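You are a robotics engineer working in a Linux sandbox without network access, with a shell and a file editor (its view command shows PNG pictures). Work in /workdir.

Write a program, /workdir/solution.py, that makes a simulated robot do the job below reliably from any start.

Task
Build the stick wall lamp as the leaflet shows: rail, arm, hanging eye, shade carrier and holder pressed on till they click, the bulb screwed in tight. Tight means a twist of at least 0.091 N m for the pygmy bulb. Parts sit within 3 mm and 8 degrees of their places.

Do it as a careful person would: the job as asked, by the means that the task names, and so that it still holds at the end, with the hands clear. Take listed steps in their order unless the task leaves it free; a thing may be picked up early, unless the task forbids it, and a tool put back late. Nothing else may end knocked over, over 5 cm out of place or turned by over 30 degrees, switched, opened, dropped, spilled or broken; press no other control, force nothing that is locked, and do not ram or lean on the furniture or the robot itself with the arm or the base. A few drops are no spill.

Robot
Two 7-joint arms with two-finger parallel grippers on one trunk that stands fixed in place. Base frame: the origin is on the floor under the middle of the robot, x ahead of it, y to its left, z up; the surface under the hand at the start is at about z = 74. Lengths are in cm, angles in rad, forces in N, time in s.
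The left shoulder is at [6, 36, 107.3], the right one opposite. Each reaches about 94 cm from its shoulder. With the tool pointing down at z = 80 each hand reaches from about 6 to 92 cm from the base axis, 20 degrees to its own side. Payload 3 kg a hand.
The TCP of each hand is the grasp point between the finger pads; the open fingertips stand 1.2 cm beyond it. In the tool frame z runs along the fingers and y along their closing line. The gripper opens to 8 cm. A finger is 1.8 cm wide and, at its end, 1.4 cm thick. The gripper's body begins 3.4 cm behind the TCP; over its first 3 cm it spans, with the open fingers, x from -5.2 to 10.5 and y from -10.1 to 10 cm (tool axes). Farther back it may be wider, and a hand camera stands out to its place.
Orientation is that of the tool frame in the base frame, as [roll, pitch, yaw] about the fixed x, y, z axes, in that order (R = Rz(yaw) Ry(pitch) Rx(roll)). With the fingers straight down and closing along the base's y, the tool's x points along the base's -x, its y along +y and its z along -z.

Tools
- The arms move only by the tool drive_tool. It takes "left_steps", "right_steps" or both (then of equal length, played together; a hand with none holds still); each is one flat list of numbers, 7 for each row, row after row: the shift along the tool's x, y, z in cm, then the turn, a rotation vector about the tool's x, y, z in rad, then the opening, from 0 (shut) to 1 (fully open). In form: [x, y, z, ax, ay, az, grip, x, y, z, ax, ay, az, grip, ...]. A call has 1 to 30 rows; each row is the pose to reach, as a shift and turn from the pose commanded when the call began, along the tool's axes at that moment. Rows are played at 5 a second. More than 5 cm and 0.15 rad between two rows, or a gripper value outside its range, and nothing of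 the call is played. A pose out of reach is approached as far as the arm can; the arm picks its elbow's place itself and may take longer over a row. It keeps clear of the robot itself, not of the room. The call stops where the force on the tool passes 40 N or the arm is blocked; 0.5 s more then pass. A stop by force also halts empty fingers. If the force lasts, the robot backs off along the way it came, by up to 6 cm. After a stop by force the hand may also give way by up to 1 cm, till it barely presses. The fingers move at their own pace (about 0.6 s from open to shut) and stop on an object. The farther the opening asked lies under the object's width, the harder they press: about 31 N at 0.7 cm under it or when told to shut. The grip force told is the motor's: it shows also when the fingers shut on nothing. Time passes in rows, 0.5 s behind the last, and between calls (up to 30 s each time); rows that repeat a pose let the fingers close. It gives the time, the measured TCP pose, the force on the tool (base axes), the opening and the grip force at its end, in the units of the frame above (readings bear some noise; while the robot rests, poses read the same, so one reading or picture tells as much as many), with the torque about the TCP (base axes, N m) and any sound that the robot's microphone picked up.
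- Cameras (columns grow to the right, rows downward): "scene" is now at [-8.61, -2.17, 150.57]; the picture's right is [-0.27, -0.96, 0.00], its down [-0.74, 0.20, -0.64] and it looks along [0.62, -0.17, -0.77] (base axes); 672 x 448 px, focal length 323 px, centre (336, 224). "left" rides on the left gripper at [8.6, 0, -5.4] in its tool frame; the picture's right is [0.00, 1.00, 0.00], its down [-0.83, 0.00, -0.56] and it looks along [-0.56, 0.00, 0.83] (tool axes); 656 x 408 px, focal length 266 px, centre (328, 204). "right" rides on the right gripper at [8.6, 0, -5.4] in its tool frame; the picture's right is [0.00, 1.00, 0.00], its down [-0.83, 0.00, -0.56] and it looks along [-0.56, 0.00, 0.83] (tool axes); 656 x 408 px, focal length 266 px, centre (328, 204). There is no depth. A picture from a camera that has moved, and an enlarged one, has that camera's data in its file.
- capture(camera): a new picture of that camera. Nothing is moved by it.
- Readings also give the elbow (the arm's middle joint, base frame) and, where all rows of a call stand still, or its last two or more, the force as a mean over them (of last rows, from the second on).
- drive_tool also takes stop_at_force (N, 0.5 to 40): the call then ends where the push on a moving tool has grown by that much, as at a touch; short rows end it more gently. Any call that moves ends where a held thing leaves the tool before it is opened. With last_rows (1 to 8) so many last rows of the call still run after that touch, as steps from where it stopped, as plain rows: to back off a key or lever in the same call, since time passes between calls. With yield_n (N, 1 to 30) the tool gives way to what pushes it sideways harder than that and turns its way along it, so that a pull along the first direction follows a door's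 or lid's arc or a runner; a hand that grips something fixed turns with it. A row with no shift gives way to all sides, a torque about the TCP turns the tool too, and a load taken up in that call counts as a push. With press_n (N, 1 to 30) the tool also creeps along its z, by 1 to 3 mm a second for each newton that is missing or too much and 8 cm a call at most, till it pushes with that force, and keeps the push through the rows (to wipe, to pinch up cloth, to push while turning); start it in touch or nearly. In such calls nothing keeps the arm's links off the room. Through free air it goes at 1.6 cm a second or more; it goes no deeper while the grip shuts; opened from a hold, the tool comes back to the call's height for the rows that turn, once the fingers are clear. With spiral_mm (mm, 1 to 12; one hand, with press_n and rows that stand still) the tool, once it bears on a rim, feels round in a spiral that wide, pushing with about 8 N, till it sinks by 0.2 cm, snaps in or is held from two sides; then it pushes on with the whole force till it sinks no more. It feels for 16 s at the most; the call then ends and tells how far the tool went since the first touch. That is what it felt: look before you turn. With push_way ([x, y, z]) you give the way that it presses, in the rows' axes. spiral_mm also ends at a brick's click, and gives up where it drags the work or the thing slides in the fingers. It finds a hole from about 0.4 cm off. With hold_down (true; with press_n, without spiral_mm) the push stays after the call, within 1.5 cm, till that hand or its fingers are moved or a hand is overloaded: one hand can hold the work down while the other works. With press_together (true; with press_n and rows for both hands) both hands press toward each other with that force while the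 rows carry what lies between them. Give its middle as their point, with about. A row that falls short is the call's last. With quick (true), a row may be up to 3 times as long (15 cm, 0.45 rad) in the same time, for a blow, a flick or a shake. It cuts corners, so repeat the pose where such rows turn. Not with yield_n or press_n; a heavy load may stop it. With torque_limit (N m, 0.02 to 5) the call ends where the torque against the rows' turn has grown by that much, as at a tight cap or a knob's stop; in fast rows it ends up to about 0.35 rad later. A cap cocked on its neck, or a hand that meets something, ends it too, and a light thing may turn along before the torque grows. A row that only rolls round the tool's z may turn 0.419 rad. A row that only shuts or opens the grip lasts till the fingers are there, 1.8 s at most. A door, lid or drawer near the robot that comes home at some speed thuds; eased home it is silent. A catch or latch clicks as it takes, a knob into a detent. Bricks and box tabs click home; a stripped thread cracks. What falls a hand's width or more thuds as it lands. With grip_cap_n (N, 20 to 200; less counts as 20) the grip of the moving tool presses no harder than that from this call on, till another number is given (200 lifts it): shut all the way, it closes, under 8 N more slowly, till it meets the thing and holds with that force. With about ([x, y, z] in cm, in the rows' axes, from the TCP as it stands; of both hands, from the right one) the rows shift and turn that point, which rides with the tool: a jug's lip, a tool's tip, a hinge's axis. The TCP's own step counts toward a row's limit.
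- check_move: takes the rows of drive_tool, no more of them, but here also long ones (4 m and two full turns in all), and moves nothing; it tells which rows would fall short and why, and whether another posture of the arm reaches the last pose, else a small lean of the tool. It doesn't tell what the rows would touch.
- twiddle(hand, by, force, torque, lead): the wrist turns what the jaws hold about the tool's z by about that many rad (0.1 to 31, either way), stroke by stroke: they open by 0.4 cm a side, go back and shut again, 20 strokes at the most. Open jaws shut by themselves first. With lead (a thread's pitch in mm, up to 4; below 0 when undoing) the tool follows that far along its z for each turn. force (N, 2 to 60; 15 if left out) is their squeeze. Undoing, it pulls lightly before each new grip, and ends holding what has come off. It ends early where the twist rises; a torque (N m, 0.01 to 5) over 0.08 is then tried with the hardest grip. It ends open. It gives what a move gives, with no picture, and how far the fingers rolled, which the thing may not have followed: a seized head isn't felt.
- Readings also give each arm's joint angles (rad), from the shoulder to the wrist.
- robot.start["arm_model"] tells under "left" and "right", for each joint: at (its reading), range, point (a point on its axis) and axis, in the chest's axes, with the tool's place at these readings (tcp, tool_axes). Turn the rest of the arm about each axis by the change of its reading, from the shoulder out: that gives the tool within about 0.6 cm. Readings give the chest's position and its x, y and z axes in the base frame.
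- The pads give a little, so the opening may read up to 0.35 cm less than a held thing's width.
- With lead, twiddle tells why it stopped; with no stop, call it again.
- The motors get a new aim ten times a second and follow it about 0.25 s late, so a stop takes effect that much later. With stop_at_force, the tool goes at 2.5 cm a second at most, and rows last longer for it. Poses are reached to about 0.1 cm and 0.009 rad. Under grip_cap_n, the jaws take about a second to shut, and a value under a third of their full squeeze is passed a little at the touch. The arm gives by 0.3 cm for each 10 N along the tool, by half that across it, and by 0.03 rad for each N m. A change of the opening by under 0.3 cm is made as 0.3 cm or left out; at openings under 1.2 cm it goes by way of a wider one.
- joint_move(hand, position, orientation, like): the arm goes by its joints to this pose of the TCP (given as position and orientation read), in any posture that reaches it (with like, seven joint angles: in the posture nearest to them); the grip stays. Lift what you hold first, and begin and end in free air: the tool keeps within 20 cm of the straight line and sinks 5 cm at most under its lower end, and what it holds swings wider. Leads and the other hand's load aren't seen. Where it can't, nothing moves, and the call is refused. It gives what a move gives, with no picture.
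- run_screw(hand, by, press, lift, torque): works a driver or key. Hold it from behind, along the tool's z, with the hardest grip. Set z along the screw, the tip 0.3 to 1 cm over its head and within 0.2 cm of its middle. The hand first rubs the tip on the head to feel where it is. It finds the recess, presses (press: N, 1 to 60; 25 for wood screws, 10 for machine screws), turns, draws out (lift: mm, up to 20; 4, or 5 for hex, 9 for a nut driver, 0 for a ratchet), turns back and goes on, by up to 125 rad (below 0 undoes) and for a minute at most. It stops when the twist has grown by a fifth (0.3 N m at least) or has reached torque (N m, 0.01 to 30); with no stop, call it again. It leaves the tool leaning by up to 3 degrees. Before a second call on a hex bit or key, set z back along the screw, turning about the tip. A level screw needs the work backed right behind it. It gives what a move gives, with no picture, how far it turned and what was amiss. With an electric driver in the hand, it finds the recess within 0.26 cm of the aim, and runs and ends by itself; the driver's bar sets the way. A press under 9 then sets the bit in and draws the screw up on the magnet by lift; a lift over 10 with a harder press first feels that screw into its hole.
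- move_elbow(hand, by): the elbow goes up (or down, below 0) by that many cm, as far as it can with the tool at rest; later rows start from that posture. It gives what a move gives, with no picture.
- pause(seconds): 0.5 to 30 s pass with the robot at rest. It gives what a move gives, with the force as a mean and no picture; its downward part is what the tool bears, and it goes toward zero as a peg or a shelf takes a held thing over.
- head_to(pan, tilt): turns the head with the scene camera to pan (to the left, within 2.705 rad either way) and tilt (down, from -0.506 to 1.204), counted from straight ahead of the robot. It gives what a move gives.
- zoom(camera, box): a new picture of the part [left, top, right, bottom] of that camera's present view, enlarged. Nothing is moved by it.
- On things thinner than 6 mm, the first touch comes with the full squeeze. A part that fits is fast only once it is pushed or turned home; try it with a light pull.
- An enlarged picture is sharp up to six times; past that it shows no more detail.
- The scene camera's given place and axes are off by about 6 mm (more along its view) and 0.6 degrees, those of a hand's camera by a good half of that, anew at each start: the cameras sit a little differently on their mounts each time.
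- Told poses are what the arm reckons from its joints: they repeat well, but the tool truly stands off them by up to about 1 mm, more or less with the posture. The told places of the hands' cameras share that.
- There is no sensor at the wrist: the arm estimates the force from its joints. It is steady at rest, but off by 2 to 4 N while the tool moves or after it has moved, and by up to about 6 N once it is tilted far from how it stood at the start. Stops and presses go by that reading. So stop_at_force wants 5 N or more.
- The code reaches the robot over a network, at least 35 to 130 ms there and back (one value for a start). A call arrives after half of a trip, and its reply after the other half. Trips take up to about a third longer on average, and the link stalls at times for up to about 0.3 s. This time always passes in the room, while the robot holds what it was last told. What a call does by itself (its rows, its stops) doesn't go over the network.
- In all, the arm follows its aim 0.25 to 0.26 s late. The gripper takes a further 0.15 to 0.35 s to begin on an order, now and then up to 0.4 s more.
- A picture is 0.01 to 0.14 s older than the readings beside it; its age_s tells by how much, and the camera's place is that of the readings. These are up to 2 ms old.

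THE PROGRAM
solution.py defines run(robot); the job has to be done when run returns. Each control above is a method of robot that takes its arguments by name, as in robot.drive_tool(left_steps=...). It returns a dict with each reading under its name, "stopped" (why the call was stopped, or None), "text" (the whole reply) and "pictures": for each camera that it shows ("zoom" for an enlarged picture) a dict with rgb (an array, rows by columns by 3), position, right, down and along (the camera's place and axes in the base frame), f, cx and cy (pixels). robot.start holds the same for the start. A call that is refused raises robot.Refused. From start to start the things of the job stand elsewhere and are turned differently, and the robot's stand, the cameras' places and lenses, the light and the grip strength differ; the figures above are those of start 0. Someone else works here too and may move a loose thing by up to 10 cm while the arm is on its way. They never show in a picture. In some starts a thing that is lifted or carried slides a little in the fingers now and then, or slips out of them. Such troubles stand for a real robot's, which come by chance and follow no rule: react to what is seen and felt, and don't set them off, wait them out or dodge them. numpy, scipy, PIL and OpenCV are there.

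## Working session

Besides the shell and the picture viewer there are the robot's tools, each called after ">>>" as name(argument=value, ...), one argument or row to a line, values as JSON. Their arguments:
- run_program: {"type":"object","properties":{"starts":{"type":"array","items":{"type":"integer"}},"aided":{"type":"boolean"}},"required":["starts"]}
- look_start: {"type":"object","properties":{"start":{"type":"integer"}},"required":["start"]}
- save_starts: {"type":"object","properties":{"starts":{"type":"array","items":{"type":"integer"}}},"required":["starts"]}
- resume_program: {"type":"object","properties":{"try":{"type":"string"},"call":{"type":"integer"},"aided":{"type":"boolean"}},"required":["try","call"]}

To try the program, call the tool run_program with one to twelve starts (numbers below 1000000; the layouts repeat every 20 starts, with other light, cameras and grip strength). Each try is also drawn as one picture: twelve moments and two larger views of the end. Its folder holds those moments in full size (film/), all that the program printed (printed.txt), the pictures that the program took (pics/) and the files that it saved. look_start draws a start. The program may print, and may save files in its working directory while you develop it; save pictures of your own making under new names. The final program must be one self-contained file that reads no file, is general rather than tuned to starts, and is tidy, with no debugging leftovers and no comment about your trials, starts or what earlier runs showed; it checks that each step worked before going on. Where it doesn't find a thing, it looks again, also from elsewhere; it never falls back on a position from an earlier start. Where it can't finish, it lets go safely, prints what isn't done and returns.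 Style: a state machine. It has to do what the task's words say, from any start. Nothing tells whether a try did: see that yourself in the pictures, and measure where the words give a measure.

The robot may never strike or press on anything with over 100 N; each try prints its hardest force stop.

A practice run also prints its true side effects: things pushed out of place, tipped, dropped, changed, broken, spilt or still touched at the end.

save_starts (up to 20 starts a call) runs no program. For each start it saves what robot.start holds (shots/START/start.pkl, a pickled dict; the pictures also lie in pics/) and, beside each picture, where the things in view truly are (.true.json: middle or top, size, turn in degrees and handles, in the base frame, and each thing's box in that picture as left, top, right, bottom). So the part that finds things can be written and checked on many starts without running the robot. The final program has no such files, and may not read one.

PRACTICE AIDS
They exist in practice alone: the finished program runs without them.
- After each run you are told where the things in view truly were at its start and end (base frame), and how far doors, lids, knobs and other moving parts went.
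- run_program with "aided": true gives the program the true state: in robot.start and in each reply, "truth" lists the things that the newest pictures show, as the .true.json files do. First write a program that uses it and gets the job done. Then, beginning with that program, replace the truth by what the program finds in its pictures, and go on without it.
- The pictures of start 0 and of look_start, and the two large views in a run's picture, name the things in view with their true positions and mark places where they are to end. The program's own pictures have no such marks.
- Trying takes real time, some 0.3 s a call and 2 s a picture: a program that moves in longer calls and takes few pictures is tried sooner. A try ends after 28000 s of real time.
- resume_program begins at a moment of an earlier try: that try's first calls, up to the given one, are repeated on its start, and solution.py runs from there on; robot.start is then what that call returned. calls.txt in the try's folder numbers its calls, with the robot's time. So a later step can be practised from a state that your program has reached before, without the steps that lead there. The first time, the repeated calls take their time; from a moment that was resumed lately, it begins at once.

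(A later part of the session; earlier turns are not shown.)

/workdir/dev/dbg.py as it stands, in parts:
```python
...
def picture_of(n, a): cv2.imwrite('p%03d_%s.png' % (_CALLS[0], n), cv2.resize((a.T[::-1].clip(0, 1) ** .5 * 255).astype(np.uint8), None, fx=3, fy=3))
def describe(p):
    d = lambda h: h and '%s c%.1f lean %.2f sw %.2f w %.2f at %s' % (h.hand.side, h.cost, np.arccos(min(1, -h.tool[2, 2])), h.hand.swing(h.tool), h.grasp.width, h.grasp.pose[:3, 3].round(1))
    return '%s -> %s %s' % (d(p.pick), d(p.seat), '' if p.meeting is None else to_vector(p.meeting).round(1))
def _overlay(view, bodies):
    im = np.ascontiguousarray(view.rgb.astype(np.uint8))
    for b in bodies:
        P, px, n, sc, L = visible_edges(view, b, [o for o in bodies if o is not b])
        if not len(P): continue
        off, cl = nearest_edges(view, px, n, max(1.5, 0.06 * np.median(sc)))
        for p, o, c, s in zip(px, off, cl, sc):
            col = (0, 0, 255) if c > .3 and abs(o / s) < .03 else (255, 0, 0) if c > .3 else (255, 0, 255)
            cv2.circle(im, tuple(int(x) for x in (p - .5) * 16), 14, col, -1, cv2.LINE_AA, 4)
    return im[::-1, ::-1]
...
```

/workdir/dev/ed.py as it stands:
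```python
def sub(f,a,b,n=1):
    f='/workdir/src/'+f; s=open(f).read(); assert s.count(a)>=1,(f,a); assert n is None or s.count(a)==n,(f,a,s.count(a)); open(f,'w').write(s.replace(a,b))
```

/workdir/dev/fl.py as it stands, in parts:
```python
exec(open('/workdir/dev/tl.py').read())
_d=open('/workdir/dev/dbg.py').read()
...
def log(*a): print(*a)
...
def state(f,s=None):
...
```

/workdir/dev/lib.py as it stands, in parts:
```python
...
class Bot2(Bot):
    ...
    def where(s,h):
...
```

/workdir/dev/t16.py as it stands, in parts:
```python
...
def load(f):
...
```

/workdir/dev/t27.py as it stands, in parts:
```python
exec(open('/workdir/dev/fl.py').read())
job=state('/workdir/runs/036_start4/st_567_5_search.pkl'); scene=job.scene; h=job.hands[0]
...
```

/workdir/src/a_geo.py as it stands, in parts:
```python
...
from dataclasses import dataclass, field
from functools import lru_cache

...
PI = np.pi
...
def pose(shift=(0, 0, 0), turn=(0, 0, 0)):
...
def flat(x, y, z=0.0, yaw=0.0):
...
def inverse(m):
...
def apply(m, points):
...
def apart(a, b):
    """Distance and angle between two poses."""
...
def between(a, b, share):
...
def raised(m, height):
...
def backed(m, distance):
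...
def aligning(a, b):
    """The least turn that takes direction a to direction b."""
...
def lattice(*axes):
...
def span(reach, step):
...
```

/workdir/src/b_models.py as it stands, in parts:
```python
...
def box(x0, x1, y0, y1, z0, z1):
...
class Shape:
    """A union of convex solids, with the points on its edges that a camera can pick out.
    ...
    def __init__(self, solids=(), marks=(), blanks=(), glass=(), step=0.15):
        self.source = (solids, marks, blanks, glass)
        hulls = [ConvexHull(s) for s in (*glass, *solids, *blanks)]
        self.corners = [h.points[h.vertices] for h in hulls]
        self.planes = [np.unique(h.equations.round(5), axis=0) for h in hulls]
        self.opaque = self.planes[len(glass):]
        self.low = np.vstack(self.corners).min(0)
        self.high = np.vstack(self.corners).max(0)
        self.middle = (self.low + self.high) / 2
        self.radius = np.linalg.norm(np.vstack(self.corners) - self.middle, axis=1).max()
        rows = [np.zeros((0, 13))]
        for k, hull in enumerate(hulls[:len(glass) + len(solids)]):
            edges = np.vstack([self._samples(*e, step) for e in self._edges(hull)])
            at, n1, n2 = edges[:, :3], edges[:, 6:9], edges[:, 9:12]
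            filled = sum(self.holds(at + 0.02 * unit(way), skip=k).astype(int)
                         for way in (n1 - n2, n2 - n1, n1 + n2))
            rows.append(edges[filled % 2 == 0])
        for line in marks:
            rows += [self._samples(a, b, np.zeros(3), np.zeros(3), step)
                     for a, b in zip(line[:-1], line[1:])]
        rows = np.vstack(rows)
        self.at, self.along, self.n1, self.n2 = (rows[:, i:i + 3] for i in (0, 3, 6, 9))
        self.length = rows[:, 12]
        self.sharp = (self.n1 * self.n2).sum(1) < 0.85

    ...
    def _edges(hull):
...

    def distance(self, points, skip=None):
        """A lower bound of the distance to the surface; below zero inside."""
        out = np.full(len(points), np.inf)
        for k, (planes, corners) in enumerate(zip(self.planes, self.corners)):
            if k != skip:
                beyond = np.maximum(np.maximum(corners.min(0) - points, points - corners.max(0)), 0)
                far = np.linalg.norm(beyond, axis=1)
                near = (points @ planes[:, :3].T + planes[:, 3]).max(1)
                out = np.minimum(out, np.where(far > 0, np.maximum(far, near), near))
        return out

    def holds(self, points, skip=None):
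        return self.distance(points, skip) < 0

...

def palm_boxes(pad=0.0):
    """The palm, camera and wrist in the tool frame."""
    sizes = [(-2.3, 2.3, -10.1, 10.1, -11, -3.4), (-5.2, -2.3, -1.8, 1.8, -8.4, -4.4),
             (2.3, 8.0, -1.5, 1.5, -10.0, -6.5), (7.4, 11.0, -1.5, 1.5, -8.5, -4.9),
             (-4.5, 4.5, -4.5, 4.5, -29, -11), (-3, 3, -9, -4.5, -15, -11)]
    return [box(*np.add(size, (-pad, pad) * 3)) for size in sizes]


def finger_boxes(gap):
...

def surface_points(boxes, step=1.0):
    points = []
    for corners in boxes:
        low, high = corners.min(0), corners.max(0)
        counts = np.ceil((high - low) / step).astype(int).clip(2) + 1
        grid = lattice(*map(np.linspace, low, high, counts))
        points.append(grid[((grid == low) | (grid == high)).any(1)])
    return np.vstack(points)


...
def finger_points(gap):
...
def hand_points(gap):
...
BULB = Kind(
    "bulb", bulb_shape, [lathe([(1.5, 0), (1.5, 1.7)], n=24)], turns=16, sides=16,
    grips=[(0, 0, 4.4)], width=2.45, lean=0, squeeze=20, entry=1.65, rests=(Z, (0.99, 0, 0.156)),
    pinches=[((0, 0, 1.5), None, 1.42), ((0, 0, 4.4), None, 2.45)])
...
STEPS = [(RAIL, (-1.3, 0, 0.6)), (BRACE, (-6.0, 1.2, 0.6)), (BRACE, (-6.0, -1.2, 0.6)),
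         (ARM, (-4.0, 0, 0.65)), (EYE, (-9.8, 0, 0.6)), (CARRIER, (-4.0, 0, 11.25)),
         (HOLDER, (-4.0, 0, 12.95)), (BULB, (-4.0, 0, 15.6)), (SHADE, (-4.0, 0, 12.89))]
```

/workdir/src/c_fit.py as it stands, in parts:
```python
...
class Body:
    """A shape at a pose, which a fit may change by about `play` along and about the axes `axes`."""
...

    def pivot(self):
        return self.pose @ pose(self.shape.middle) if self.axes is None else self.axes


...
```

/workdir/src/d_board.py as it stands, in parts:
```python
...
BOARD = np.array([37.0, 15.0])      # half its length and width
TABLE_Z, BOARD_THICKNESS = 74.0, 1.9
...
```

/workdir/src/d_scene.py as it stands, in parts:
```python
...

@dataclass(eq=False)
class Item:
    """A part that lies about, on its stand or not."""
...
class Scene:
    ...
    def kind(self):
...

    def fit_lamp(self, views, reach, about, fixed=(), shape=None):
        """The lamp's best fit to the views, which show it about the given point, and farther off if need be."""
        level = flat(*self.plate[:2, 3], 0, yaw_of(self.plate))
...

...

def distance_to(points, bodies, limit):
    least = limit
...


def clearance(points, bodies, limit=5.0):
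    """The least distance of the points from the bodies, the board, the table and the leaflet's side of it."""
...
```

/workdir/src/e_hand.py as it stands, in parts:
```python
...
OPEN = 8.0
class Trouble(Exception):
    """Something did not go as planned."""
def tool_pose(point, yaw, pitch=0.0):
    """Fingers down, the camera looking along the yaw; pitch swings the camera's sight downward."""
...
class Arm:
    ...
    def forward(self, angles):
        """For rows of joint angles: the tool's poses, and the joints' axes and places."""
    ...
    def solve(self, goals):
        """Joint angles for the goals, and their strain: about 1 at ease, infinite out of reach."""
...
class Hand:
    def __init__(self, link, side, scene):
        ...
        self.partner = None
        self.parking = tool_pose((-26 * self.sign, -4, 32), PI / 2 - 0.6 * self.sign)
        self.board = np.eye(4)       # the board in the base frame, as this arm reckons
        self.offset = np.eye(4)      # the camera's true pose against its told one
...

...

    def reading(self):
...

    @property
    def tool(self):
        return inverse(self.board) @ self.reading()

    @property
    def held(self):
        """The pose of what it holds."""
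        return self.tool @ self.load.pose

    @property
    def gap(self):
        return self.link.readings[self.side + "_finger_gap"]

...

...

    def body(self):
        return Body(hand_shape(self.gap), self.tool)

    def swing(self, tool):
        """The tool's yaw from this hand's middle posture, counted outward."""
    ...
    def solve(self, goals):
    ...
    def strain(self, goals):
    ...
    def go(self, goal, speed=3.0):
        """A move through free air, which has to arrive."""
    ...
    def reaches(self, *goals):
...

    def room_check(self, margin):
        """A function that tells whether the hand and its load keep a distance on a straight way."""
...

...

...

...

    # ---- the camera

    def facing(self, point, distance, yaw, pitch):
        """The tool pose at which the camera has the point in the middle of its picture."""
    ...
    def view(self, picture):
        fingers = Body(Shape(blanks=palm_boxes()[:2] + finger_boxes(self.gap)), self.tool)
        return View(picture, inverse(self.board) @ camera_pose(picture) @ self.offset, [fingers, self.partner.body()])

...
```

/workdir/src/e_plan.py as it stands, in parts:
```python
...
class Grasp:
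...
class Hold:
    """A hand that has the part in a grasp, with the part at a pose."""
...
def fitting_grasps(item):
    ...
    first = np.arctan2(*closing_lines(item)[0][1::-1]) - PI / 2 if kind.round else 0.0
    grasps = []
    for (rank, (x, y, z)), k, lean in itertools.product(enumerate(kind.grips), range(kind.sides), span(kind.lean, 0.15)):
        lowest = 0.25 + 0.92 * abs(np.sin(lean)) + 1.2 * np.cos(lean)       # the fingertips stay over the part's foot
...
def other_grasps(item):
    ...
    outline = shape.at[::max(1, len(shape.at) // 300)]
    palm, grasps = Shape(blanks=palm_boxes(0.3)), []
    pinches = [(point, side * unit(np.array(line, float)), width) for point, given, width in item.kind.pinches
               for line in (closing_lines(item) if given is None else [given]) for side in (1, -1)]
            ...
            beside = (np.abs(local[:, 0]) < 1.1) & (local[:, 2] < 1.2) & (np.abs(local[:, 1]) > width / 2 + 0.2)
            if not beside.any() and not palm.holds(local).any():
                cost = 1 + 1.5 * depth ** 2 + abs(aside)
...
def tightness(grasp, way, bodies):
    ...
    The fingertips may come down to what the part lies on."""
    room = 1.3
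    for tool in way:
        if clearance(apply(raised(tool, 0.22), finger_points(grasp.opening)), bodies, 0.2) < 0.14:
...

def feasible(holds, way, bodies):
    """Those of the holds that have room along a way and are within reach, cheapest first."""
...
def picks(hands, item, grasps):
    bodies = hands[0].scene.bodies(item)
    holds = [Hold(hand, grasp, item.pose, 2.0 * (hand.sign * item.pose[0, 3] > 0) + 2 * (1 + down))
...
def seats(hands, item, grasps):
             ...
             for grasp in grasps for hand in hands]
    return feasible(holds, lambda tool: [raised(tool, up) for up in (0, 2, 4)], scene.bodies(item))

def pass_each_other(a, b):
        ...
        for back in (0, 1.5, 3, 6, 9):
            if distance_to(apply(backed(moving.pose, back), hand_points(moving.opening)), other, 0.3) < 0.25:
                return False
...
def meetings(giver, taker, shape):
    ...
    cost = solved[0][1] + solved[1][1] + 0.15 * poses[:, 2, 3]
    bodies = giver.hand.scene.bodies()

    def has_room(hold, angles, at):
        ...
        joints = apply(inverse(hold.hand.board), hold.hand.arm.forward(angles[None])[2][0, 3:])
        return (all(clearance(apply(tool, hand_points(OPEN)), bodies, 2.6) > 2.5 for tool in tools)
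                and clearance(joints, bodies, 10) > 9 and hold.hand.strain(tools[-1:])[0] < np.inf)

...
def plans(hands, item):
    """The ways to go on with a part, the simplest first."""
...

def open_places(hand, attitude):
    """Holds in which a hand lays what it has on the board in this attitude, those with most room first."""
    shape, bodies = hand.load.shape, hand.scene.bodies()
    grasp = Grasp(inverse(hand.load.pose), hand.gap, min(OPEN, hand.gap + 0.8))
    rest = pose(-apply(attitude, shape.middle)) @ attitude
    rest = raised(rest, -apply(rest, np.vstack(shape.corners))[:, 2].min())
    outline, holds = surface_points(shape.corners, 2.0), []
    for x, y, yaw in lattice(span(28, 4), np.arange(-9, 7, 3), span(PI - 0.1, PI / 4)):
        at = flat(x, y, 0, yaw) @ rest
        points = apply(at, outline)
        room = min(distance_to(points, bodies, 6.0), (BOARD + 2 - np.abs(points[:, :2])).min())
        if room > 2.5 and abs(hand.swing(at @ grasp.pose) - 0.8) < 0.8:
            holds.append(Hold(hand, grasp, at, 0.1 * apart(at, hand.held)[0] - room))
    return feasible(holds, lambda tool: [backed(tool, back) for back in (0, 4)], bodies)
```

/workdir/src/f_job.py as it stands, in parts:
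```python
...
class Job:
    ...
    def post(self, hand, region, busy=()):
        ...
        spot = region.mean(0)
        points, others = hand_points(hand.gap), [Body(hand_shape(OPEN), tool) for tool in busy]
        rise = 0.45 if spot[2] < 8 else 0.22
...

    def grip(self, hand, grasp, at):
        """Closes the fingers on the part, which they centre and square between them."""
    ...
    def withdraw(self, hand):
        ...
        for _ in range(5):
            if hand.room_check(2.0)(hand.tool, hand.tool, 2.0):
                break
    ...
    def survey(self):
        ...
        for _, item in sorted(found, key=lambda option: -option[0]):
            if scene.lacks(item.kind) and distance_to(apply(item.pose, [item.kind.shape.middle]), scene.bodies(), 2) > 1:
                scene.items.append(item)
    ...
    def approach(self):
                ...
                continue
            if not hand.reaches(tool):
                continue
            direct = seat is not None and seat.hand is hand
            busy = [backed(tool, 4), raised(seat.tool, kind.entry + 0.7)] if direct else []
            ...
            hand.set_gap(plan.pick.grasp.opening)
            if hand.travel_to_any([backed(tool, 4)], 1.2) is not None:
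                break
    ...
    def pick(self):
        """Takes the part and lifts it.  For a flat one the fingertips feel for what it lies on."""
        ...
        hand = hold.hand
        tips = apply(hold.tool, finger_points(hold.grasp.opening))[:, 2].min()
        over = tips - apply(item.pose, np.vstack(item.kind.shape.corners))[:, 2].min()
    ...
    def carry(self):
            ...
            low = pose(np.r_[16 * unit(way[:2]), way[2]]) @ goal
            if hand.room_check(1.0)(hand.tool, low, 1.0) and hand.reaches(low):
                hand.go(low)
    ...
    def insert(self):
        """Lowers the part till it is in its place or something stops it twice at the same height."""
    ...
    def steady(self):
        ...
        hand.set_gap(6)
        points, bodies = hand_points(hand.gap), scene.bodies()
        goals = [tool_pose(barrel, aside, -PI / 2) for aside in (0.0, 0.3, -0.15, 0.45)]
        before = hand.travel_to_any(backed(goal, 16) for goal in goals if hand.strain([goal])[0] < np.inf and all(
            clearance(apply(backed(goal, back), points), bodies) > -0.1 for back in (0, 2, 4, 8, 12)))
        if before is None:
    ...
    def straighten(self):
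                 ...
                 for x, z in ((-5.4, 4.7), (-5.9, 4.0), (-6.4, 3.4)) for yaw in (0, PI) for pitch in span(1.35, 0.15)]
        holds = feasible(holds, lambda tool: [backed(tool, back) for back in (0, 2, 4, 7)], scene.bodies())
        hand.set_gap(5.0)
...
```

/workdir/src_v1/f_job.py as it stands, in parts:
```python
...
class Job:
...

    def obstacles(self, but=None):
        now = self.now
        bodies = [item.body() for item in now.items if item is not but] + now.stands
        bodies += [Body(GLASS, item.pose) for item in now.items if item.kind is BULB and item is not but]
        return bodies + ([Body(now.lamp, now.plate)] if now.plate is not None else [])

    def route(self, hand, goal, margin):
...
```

```bash
cd /workdir && cp -r src src_v2 && cat > /tmp/e.py <<'E'
import sys; sys.path.insert(0,'/workdir/dev')
from ed import sub
def cut(f,a,b,new):
    p='/workdir/src/'+f; s=open(p).read(); i=s.index(a); j=s.index(b,i) if b else len(s); open(p,'w').write(s[:i]+new+s[j:])
sub('a_geo.py','from functools import lru_cache','from functools import cached_property, lru_cache')
# ---- shapes
sub('b_models.py','''        hulls = [ConvexHull(s) for s in (*glass, *solids, *blanks)]
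''','''        self.hulls = hulls = [ConvexHull(s) for s in (*glass, *solids, *blanks)]
''')
sub('b_models.py','''        self.low = np.vstack(self.corners).min(0)
        self.high = np.vstack(self.corners).max(0)
''','''        self.lows, self.highs = np.array([(h.min_bound, h.max_bound) for h in hulls]).transpose(1, 0, 2)
        self.low, self.high = self.lows.min(0), self.highs.max(0)
''')
cut('b_models.py','    def distance(self','    def holds(','''    @cached_property
    def wire(self):
        """Points along the edges of all its solids."""
        lines = [np.linspace(a, b, 2 + min(50, int(np.linalg.norm(b - a) / 0.4)))
                 for hull in self.hulls for a, b, _, _ in self._edges(hull)]
        points = np.vstack(self.corners + lines)
        return points[np.unique((points / 0.25).round(), axis=0, return_index=True)[1]]

    def _distance(self, points, k):
        far = np.linalg.norm(np.maximum(np.maximum(self.lows[k] - points, points - self.highs[k]), 0), axis=1)
        near = (points @ self.planes[k][:, :3].T + self.planes[k][:, 3]).max(1)
        return np.where(far > 0, np.maximum(far, near), near)

    def distance(self, points, skip=None):
        """A lower bound of the distance to the surface; below zero inside."""
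        return np.min([np.full(len(points), np.inf) if k == skip else self._distance(points, k)
                       for k in range(len(self.hulls))], axis=0)

    def nearest(self, points, limit):
        """The least distance of the points, or the limit if that is less."""
        def about(low, high):
            return points[((points > low - limit) & (points < high + limit)).all(1)]

        points = about(self.low, self.high)
        if len(points):
            for k in np.nonzero(((self.lows - limit < points.max(0)) & (self.highs + limit > points.min(0))).all(1))[0]:
                limit = self._distance(about(self.lows[k], self.highs[k]), k).min(initial=limit)
        return limit

''')
cut('b_models.py','def surface_points(','@dataclass(eq=False)\nclass Kind','''PALM = Shape(blanks=palm_boxes())


@lru_cache(64)
def fingers_shape(gap):
    return Shape(blanks=finger_boxes(gap))


@lru_cache(64)
def hand_shape(gap):
    return Shape(blanks=palm_boxes() + finger_boxes(gap))


''')
# ---- scene
sub('d_scene.py','''@dataclass(eq=False)
class Item:''','''GROUND = Shape(blanks=[box(-37, 37, -15, 15, -3, 0), box(-90, 90, -60, 60, -9, -BOARD_THICKNESS)])
LEAFLET = Shape(blanks=[np.vstack([box(-60, 60, 0, 40, -2, -2), box(-60, 60, 8.4, 40, 26, 26)])])    # wherever it stands


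@dataclass(eq=False)
class Item:''')
sub('d_scene.py','''    def fit_lamp(''','''    def obstacles(self, but=None):
        """The bodies with the board, the table and the leaflet, which stands behind the board and all parts."""
        behind = max([BOARD[1] + 1, *(apply(item.pose, item.kind.shape.wire)[:, 1].max() + 1 for item in self.items)])
        return [Body(GROUND, np.eye(4)), Body(LEAFLET, flat(0, behind)), *self.bodies(but)]

    def fit_lamp(''')
cut('d_scene.py','def distance_to(',None,'''def clearance(shape, at, bodies, limit):
    """How far a shape at a pose keeps from the bodies, up to a limit; zero or less if it meets one."""
    for body in bodies:
        there = inverse(body.pose) @ at
        if np.linalg.norm(apply(there, shape.middle) - body.shape.middle) < shape.radius + body.shape.radius + limit:
            limit = body.shape.nearest(apply(there, shape.wire), limit)
            if limit > 0:
                limit = shape.nearest(apply(inverse(there), body.shape.wire), limit)
            if limit <= 0:
                break
    return limit
''')
# ---- hand
sub('e_hand.py','''        self.parking = tool_pose((-26 * self.sign, -4, 32), PI / 2 - 0.6 * self.sign)
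''','')
sub('e_hand.py','''    def body(self):
        return Body(hand_shape(self.gap), self.tool)
''','''    @property
    def shape(self):
        return hand_shape(round(self.gap, 1))

    @property
    def parking(self):
        return inverse(self.board) @ tool_pose((50, 33 * self.sign, 108), -0.6 * self.sign)

    def bodies(self):
        """The hand and what it holds."""
        return [Body(self.shape, self.tool), *([Body(self.load.shape, self.held)] if self.load else [])]
''')
sub('e_hand.py','[fingers, self.partner.body()])','[fingers, self.partner.bodies()[0]])')
cut('e_hand.py','    def room_check(','    # ---- the camera','''    def room(self, tool, limit):
        """How far the hand and its load would keep from the things about and the other hand, up to a limit."""
        obstacles, partner = self.scene.obstacles(), self.partner.bodies()
        for shape, at in [(self.shape, tool), *([(self.load.shape, tool @ self.load.pose)] if self.load else [])]:
            limit = min(clearance(shape, at, obstacles, limit), clearance(shape, at, partner, limit + 1) - 1)
        return limit

    def free(self, stops, least=None):
        """Whether it keeps the least distance on straight ways between the stops, or else comes hardly any nearer."""
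        least = min(self.room(stops[0], 0.5) - 0.1, 0.4) if least is None else least
        for a, b in zip(stops, stops[1:]):
            length, done = np.dot(apart(a, b), (1, 18)) + 1e-6, 0.0
            while done < 1:
                done = min(1, done + max(0.5, self.room(between(a, b, done), max(least, 0) + 3) - least) / length)
                if self.room(between(a, b, done), max(least, 0) + 0.1) <= least:
                    return False
        return True

    def exits(self):
        """Poses nearby to which the way is free, beginning with its own."""
        tool, out = self.tool, flat(-8 * self.sign, 0)
        nearby = [tool, backed(tool, 7), out @ tool, raised(tool, 7), flat(0, -7) @ tool, out @ backed(tool, 12)]
        return (stop for stop in nearby if self.free([tool, stop]))

    def routes(self, goal, margin):
        """Stops on ways up, across and down, each as low as the things about allow."""
        halfway = []
        if apart(self.tool, goal)[1] > 1.5:
            middle = (self.angles + self.solve(goal)[0]) / 2
            halfway = [inverse(self.board) @ self.arm.forward(middle)[0][0]]
        entries = [entry for entry in (goal, backed(goal, 7)) if self.free([raised(entry, 12), entry, goal], 0.3)]
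        for start, entry in ((start, entry) for start in self.exits() for entry in entries[:1]):
            for height in np.arange(max(start[2, 3], entry[2, 3]), 50, 1.5):
                stops = [raised(end, height - end[2, 3]) for end in (start, *halfway, entry)]
                if halfway:
                    stops[1][:3, 3] = (stops[0] + stops[2])[:3, 3] / 2
                if self.room(stops[0], margin + 0.1) > margin and self.free(stops, margin):
                    if self.free([start, stops[0]]) and self.free([stops[-1], entry], 0.3):
                        yield [start, *stops, entry, goal]
                    break

    def follow(self, stops):
        for stop in stops:
            if apart(stop, self.tool)[0] > 0.3 or apart(stop, self.tool)[1] > 0.02:
                self.go(stop, 2.0 if apart(stop, stops[-1])[0] < 0.1 else 3.0)

    def travel_to_any(self, goals, margin=2.0, insist=False):
        """Goes to the first of the goals that can be reached, and tells which that is; else None.

        If it insists, the other hand has to make way."""
        goals = list(goals)
        roll, bend = self.angles[4:6]
        for goal in goals if abs(roll) < PI / 2 or bend > 0.1 else ():
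            if len(goals) == 1 or self.strain([goal])[0] < np.inf:
                for stops in itertools.islice(self.routes(goal, margin), 3 if len(goals) == 1 else 1):
                    if self.reaches(*stops):
                        self.follow(stops)
                        return goal
        if goals and insist and apart(self.partner.tool, self.partner.parking)[0] > 2:
            self.partner.park(insist=False)
        elif goals and self.cramped:
            self.unwind()
        else:
            return None
        return self.travel_to_any(goals, margin)

    def travel(self, goal, margin=2.0):
        if self.travel_to_any([goal], margin, insist=not self.partner.load) is None:
            raise Trouble(f"no free way for the {self.side} hand")

    def park(self, insist=True):
        """Goes high to its own side, in an easy posture."""
        if self.travel_to_any([self.parking], insist=insist) is None or self.cramped:
            self.unwind()

    def unwind(self):
        """Goes to its parking place by its joints, which frees a wrist that has flipped over or is at its end."""
        for stop in self.exits():
            if self.room(stop, 3.1) > 3 and self.reaches(stop):
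                self.follow([stop])
                break
        start, end = self.angles, self.solve(self.parking)[0][0]
        least, shares = np.clip(self.room(self.tool, 3) - 0.5, 0.3, 2.5), np.linspace(0, 1, 13)[:, None]
        for spread, detour in zip(np.linspace(0, 0.7, 200), np.random.default_rng(0).normal(size=(200, 7))):
            way = start + shares * (end - start) + np.interp(shares, (0, 0.25, 1), (0, spread, 0)) * detour
            tools = self.arm.forward(way)[0]
            if (way > self.arm.low)[1:].all() and (way < self.arm.high)[1:].all() and self.free(
                    [self.tool, *(inverse(self.board) @ tools[1:])], least):
                break
        else:
            raise Trouble(f"the {self.side} hand is shut in")
        log('unwind', self.side, start, spread, least)
        for angles, tool in zip(way[3::3], tools[3::3]):
            reply = self.link("joint_move", hand=self.side, position=tool[:3, 3].tolist(), like=angles.tolist(),
                              orientation=Rotation.from_matrix(tool[:3, :3]).as_euler("xyz").tolist())
            self.aim = self.reading()
            if reply["stopped"]:
                break
        if self.cramped:
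            raise Trouble(f"the {self.side} wrist did not come free")

''')
# ---- planning
sub('e_plan.py','''    palm, grasps = Shape(blanks=palm_boxes(0.3)), []
''','''    grasps = []
''')
sub('e_plan.py','not palm.holds(local).any()','PALM.nearest(local, 0.3) >= 0.3')
sub('b_models.py','def palm_boxes(pad=0.0):','def palm_boxes():')
sub('b_models.py','    return [box(*np.add(size, (-pad, pad) * 3)) for size in sizes]','    return [box(*size) for size in sizes]')
cut('e_plan.py','    room = 1.3\n','def feasible(','''    room = 1.5
    for tool in way:
        if clearance(fingers_shape(grasp.opening), raised(tool, 0.22), bodies, 0.2) < 0.14:
            return np.inf
        room = clearance(PALM, tool, bodies, room)
        if room < 0.25:
            return np.inf
    return 3 * (1.5 - room)


''')
sub('e_plan.py','bodies = hands[0].scene.bodies(item)','bodies = hands[0].scene.obstacles(item)')
sub('e_plan.py','for up in (0, 2, 4)], scene.bodies(item))','for up in (0, 2, 4)], scene.obstacles(item))')
sub('e_plan.py','distance_to(apply(backed(moving.pose, back), hand_points(moving.opening)), other, 0.3) < 0.25','clearance(hand_shape(moving.opening), backed(moving.pose, back), other, 0.3) < 0.25')
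sub('e_plan.py','bodies = giver.hand.scene.bodies()','bodies = giver.hand.scene.obstacles()')
sub('e_plan.py','''        return (all(clearance(apply(tool, hand_points(OPEN)), bodies, 2.6) > 2.5 for tool in tools)
                and clearance(joints, bodies, 10) > 9 and hold.hand.strain(tools[-1:])[0] < np.inf)''','''        return (all(clearance(hand_shape(OPEN), tool, bodies, 3) >= 3 for tool in tools)
                and not any(body.near(joints, 9) for body in bodies) and hold.hand.strain(tools[-1:])[0] < np.inf)''')
sub('c_fit.py','''    def pivot(self):''','''    def near(self, points, distance):
        return self.shape.nearest(apply(inverse(self.pose), points), distance) < distance

    def pivot(self):''')
cut('e_plan.py','def open_places(',None,'''def open_places(hand, attitude):
    """Holds in which a hand lays what it has on the board: upright, else as given, else any way that it rests."""
    scene, shape = hand.scene, hand.load.shape
    grasp = Grasp(inverse(hand.load.pose), hand.gap, min(OPEN, round(hand.gap, 1) + 0.8))
    attitudes = [(np.eye(4), 3 if scene.kind is BULB else -1), (attitude, 0)]
    attitudes += [(aligning(up, Z), 2) for up in scene.kind.rests[1:]]
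    holds, bodies = [], scene.bodies()
    for x, y in lattice(span(28, 4), np.arange(-9, 7, 3)):
        for (turned, cost), yaw in itertools.product(attitudes, np.arange(8) * PI / 4):
            at = flat(0, 0, 0, yaw) @ turned
            at = pose(np.r_[x, y, 0] - apply(at, shape.middle)) @ at
            at = raised(at, -apply(at, shape.wire)[:, 2].min())
            hold = Hold(hand, grasp, at, cost + 0.1 * apart(at, hand.held)[0])
            if hold.tool[2, 2] < -0.45 and abs(hand.swing(hold.tool) - 0.8) < 1.2:
                room = clearance(shape, at, bodies, min(6.0, (BOARD + 1 - np.abs(apply(at, shape.wire)[:, :2])).min()))
                hold.cost -= room
                holds += [hold] * (room > 2.5)
    return feasible(holds, lambda tool: [backed(tool, back) for back in (0, 4, 8)], scene.obstacles())
''')
# ---- job
cut('f_job.py','        points, others = hand_points','    def grip(','''        others = [Body(hand_shape(OPEN), tool) for tool in busy]
        rise = 0.45 if spot[2] < 8 else 0.22
        asides = np.roll((0.55, 0.35, 0.8, 0.2), -self.troubles)
        goals = [hand.facing(spot, distance, PI / 2 - hand.sign * (PI / 2 - aside), rise + lift - 0.97)
                 for distance, aside, lift in itertools.product((25, 30, 34), asides, (0, 0.2))]
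        obstacles = self.scene.obstacles()
        free = [goal for goal in goals
                if clearance(hand.shape, goal, obstacles, 2.7) >= 2.7 and clearance(hand.shape, goal, others, 4.2) >= 4.2]
        return hand.travel_to_any(free) is not None

''')
sub('f_job.py','if hand.room_check(2.0)(hand.tool, hand.tool, 2.0):','if hand.room(hand.tool, 2) >= 2:')
sub('f_job.py','distance_to(apply(item.pose, [item.kind.shape.middle]), scene.bodies(), 2) > 1:','not any(body.near(apply(item.pose, [item.kind.shape.middle]), 1) for body in scene.bodies()):')
sub('f_job.py','''            if not hand.reaches(tool):
                continue
''','')
sub('f_job.py','if hand.travel_to_any([backed(tool, 4)], 1.2) is not None:','if hand.travel_to_any([backed(tool, 4)], 1.4, insist=True) is not None and hand.reaches(tool):')
sub('f_job.py','apply(hold.tool, finger_points(hold.grasp.opening))','apply(hold.tool, fingers_shape(hold.grasp.opening).wire)')
sub('f_job.py','hand.room_check(1.0)(hand.tool, low, 1.0)','hand.free([hand.tool, low], 1.2)')
sub('f_job.py','''        points, bodies = hand_points(hand.gap), scene.bodies()
''','''        obstacles = scene.obstacles()
''')
sub('f_job.py','clearance(apply(backed(goal, back), points), bodies) > -0.1','clearance(hand.shape, backed(goal, back), obstacles, 1) > 0.2')
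sub('f_job.py','for back in (0, 2, 4, 7)], scene.bodies())','for back in (0, 2, 4, 7)], scene.obstacles())')
E
python3 /tmp/e.py && grep -n "distance_to\|hand_points\|finger_points\|room_check\|surface_points\|\.body()" src/*.py; cat > dev/t28.py <<'E'
exec(open('/workdir/dev/fl.py').read())
exec(_d[_d.index('def describe'):_d.index('def _overlay')])
for f in sorted(glob.glob('/workdir/runs/033_start15/st_*_approach.pkl')):
    job=state(f); scene=job.scene; kind=scene.kind
    item=min((i for i in scene.items if i.kind is kind), key=lambda i:-i.pose[1,3]); t=time.time()
    p=next(plans(job.hands,item)); h=p.pick.hand
    print(kind.name,describe(p),'%.1fs'%(time.time()-t), 'palm %.2f'%clearance(PALM,p.pick.tool,scene.obstacles(item),3),end=' '); t=time.time()
    r=next(h.routes(backed(p.pick.tool,4),1.4),None); print(r and r[1][2,3].round(1),'%.1fs'%(time.time()-t))
job=state(glob.glob('/workdir/runs/033_start15/st_*_steady.pkl')[0]); scene=job.scene
barrel=apply(scene.plate,STEPS[7][1])
for a in (0,.3,-.15,.45): print([round(clearance(hand_shape(6.0),backed(tool_pose(barrel,a,-PI/2),b),scene.obstacles(),3),2) for b in (0,2,4,8,12,16)])
E
python3 dev/t28.py
```

```text
src/d_scene.py:18:        return fit_level(views, self.body().shape, self.pose, reach, min(0.4, PI / self.kind.turns), fixed)
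src/d_scene.py:74:        bodies = [item.body() for item in self.items if item is not but] + self.stands
src/f_job.py:322:        view = hand.look(apply(item.pose, item.body().shape.bounds(0.8)))
rail left c1.1 lean 0.15 sw 0.97 w 0.95 at [0.  0.  1.6] -> left c0.4 lean 0.15 sw 0.97 w 0.95 at [0.  0.  1.6]  0.5s palm 1.35 32.0 0.1s
brace left c0.4 lean 0.15 sw 0.97 w 0.35 at [1.6 0.  6. ] -> left c0.4 lean 0.15 sw 0.97 w 0.35 at [1.6 0.  6. ]  0.3s palm 1.65 10.0 0.1s
brace left c0.1 lean 0.00 sw 0.97 w 0.35 at [1.6 0.  6. ] -> left c0.1 lean 0.00 sw 0.96 w 0.35 at [1.6 0.  6. ]  0.3s palm 3.00 14.5 0.0s
arm left c0.1 lean 0.00 sw 0.97 w 1.82 at [0.  0.  9.8] -> left c0.1 lean 0.00 sw 0.96 w 1.82 at [0.  0.  9.8]  0.1s palm 3.00 14.6 0.1s
hanging eye left c1.1 lean 0.30 sw 0.96 w 1.12 at [-0.2  0.   1.7] -> left c0.8 lean 0.30 sw 0.96 w 1.12 at [-0.2  0.   1.7]  0.2s palm 2.78 15.4 0.1s
shade carrier right c2.3 lean 0.15 sw 0.97 w 5.71 at [0.  0.  1.8] -> right c0.4 lean 0.15 sw 0.97 w 5.71 at [0.  0.  1.8]  0.4s palm 0.94 12.5 0.1s
holder right c0.3 lean 0.00 sw 0.18 w 2.90 at [0.  0.  3.3] -> right c0.2 lean 0.00 sw 0.16 w 2.90 at [0.  0.  3.3]  2.1s palm 1.55 16.5 0.1s
bulb right c0.6 lean 0.00 sw 0.22 w 2.45 at [0.  0.  4.4] -> right c0.1 lean 0.00 sw 0.97 w 2.45 at [0.  0.  4.4]  0.1s palm 3.00 21.4 0.1s
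shade right c0.2 lean 0.00 sw 0.99 w 5.60 at [0.  0.  9.6] -> right c0.1 lean 0.01 sw 0.98 w 5.60 at [0.  0.  9.6]  0.5s palm 3.00 23.6 0.1s
[np.float64(0.66), np.float64(1.2), np.float64(1.8), 3, 3, np.float64(2.55)]
[np.float64(0.42), np.float64(1.19), np.float64(1.93), np.float64(3.0), 3, 3]
[np.float64(0.45), np.float64(1.2), np.float64(1.83), np.float64(3.0), np.float64(3.0), np.float64(2.26)]
[np.float64(0.42), np.float64(1.18), np.float64(1.98), np.float64(3.0), 3, 3]
```

```bash
cd /workdir && grep -B6 "no place from which" runs/036_start5/printed.txt | cut -c1-260 | uniq -w 60; grep -c "check" runs/036_start5/printed.txt; sed -n '/===== shade /,$p' runs/036_start5/printed.txt | grep "slipped\|closer\|plan" | head -8
```

```text
   check row 1 (row 1: the arm would meet the other arm; short by 8.7 cm and 0.0 rad; another posture of the arm reaches the last pose)
   check row 1, 2 (row 1: the arm would meet the other arm; short by 12.5 cm and 0.0 rad; another posture of the arm reaches the last pose)
   check row 1 (row 1: the arm would meet the other arm; short by 8.7 cm and 0.0 rad; another posture of the arm reaches the last pose)
   check row 1, 2 (row 1: the arm would meet the other arm; short by 12.5 cm and 0.0 rad; another posture of the arm reaches the last pose)
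Setback: there is no place from which to see the braces
75
plan right c3.5 lean 0.00 sw 0.97 w 5.71 at [0.  0.  1.8] -> right c0.1 lean 0.00 sw 0.98 w 5.71 at [0.  0.  1.8] 
  closer [12.638 -3.656  0.659  0.44   0.438  1.516] 0.50/494
  closer [12.637 -3.651  0.639  0.003  0.56  -0.011] 0.54/492
  closer [12.611 -3.641  0.66  -0.436  0.446 -1.533] 0.56/524
plan right c2.3 lean 0.11 sw 0.96 w 5.71 at [0.  0.  1.8] -> right c1.2 lean 0.45 sw 0.98 w 5.71 at [0.  0.  1.8] 
plan right c0.5 lean 0.00 sw 0.19 w 2.90 at [0.  0.  3.3] -> right c0.2 lean 0.00 sw 0.19 w 2.90 at [0.  0.  3.3] 
plan right c0.6 lean 0.00 sw 0.31 w 2.45 at [0.  0.  4.4] -> right c0.1 lean 0.00 sw 0.98 w 2.45 at [0.  0.  4.4] 
plan right c0.2 lean 0.00 sw 0.96 w 5.60 at [0.  0.  9.6] -> right c0.1 lean 0.00 sw 0.98 w 5.60 at [0.  0.  9.6] 
```

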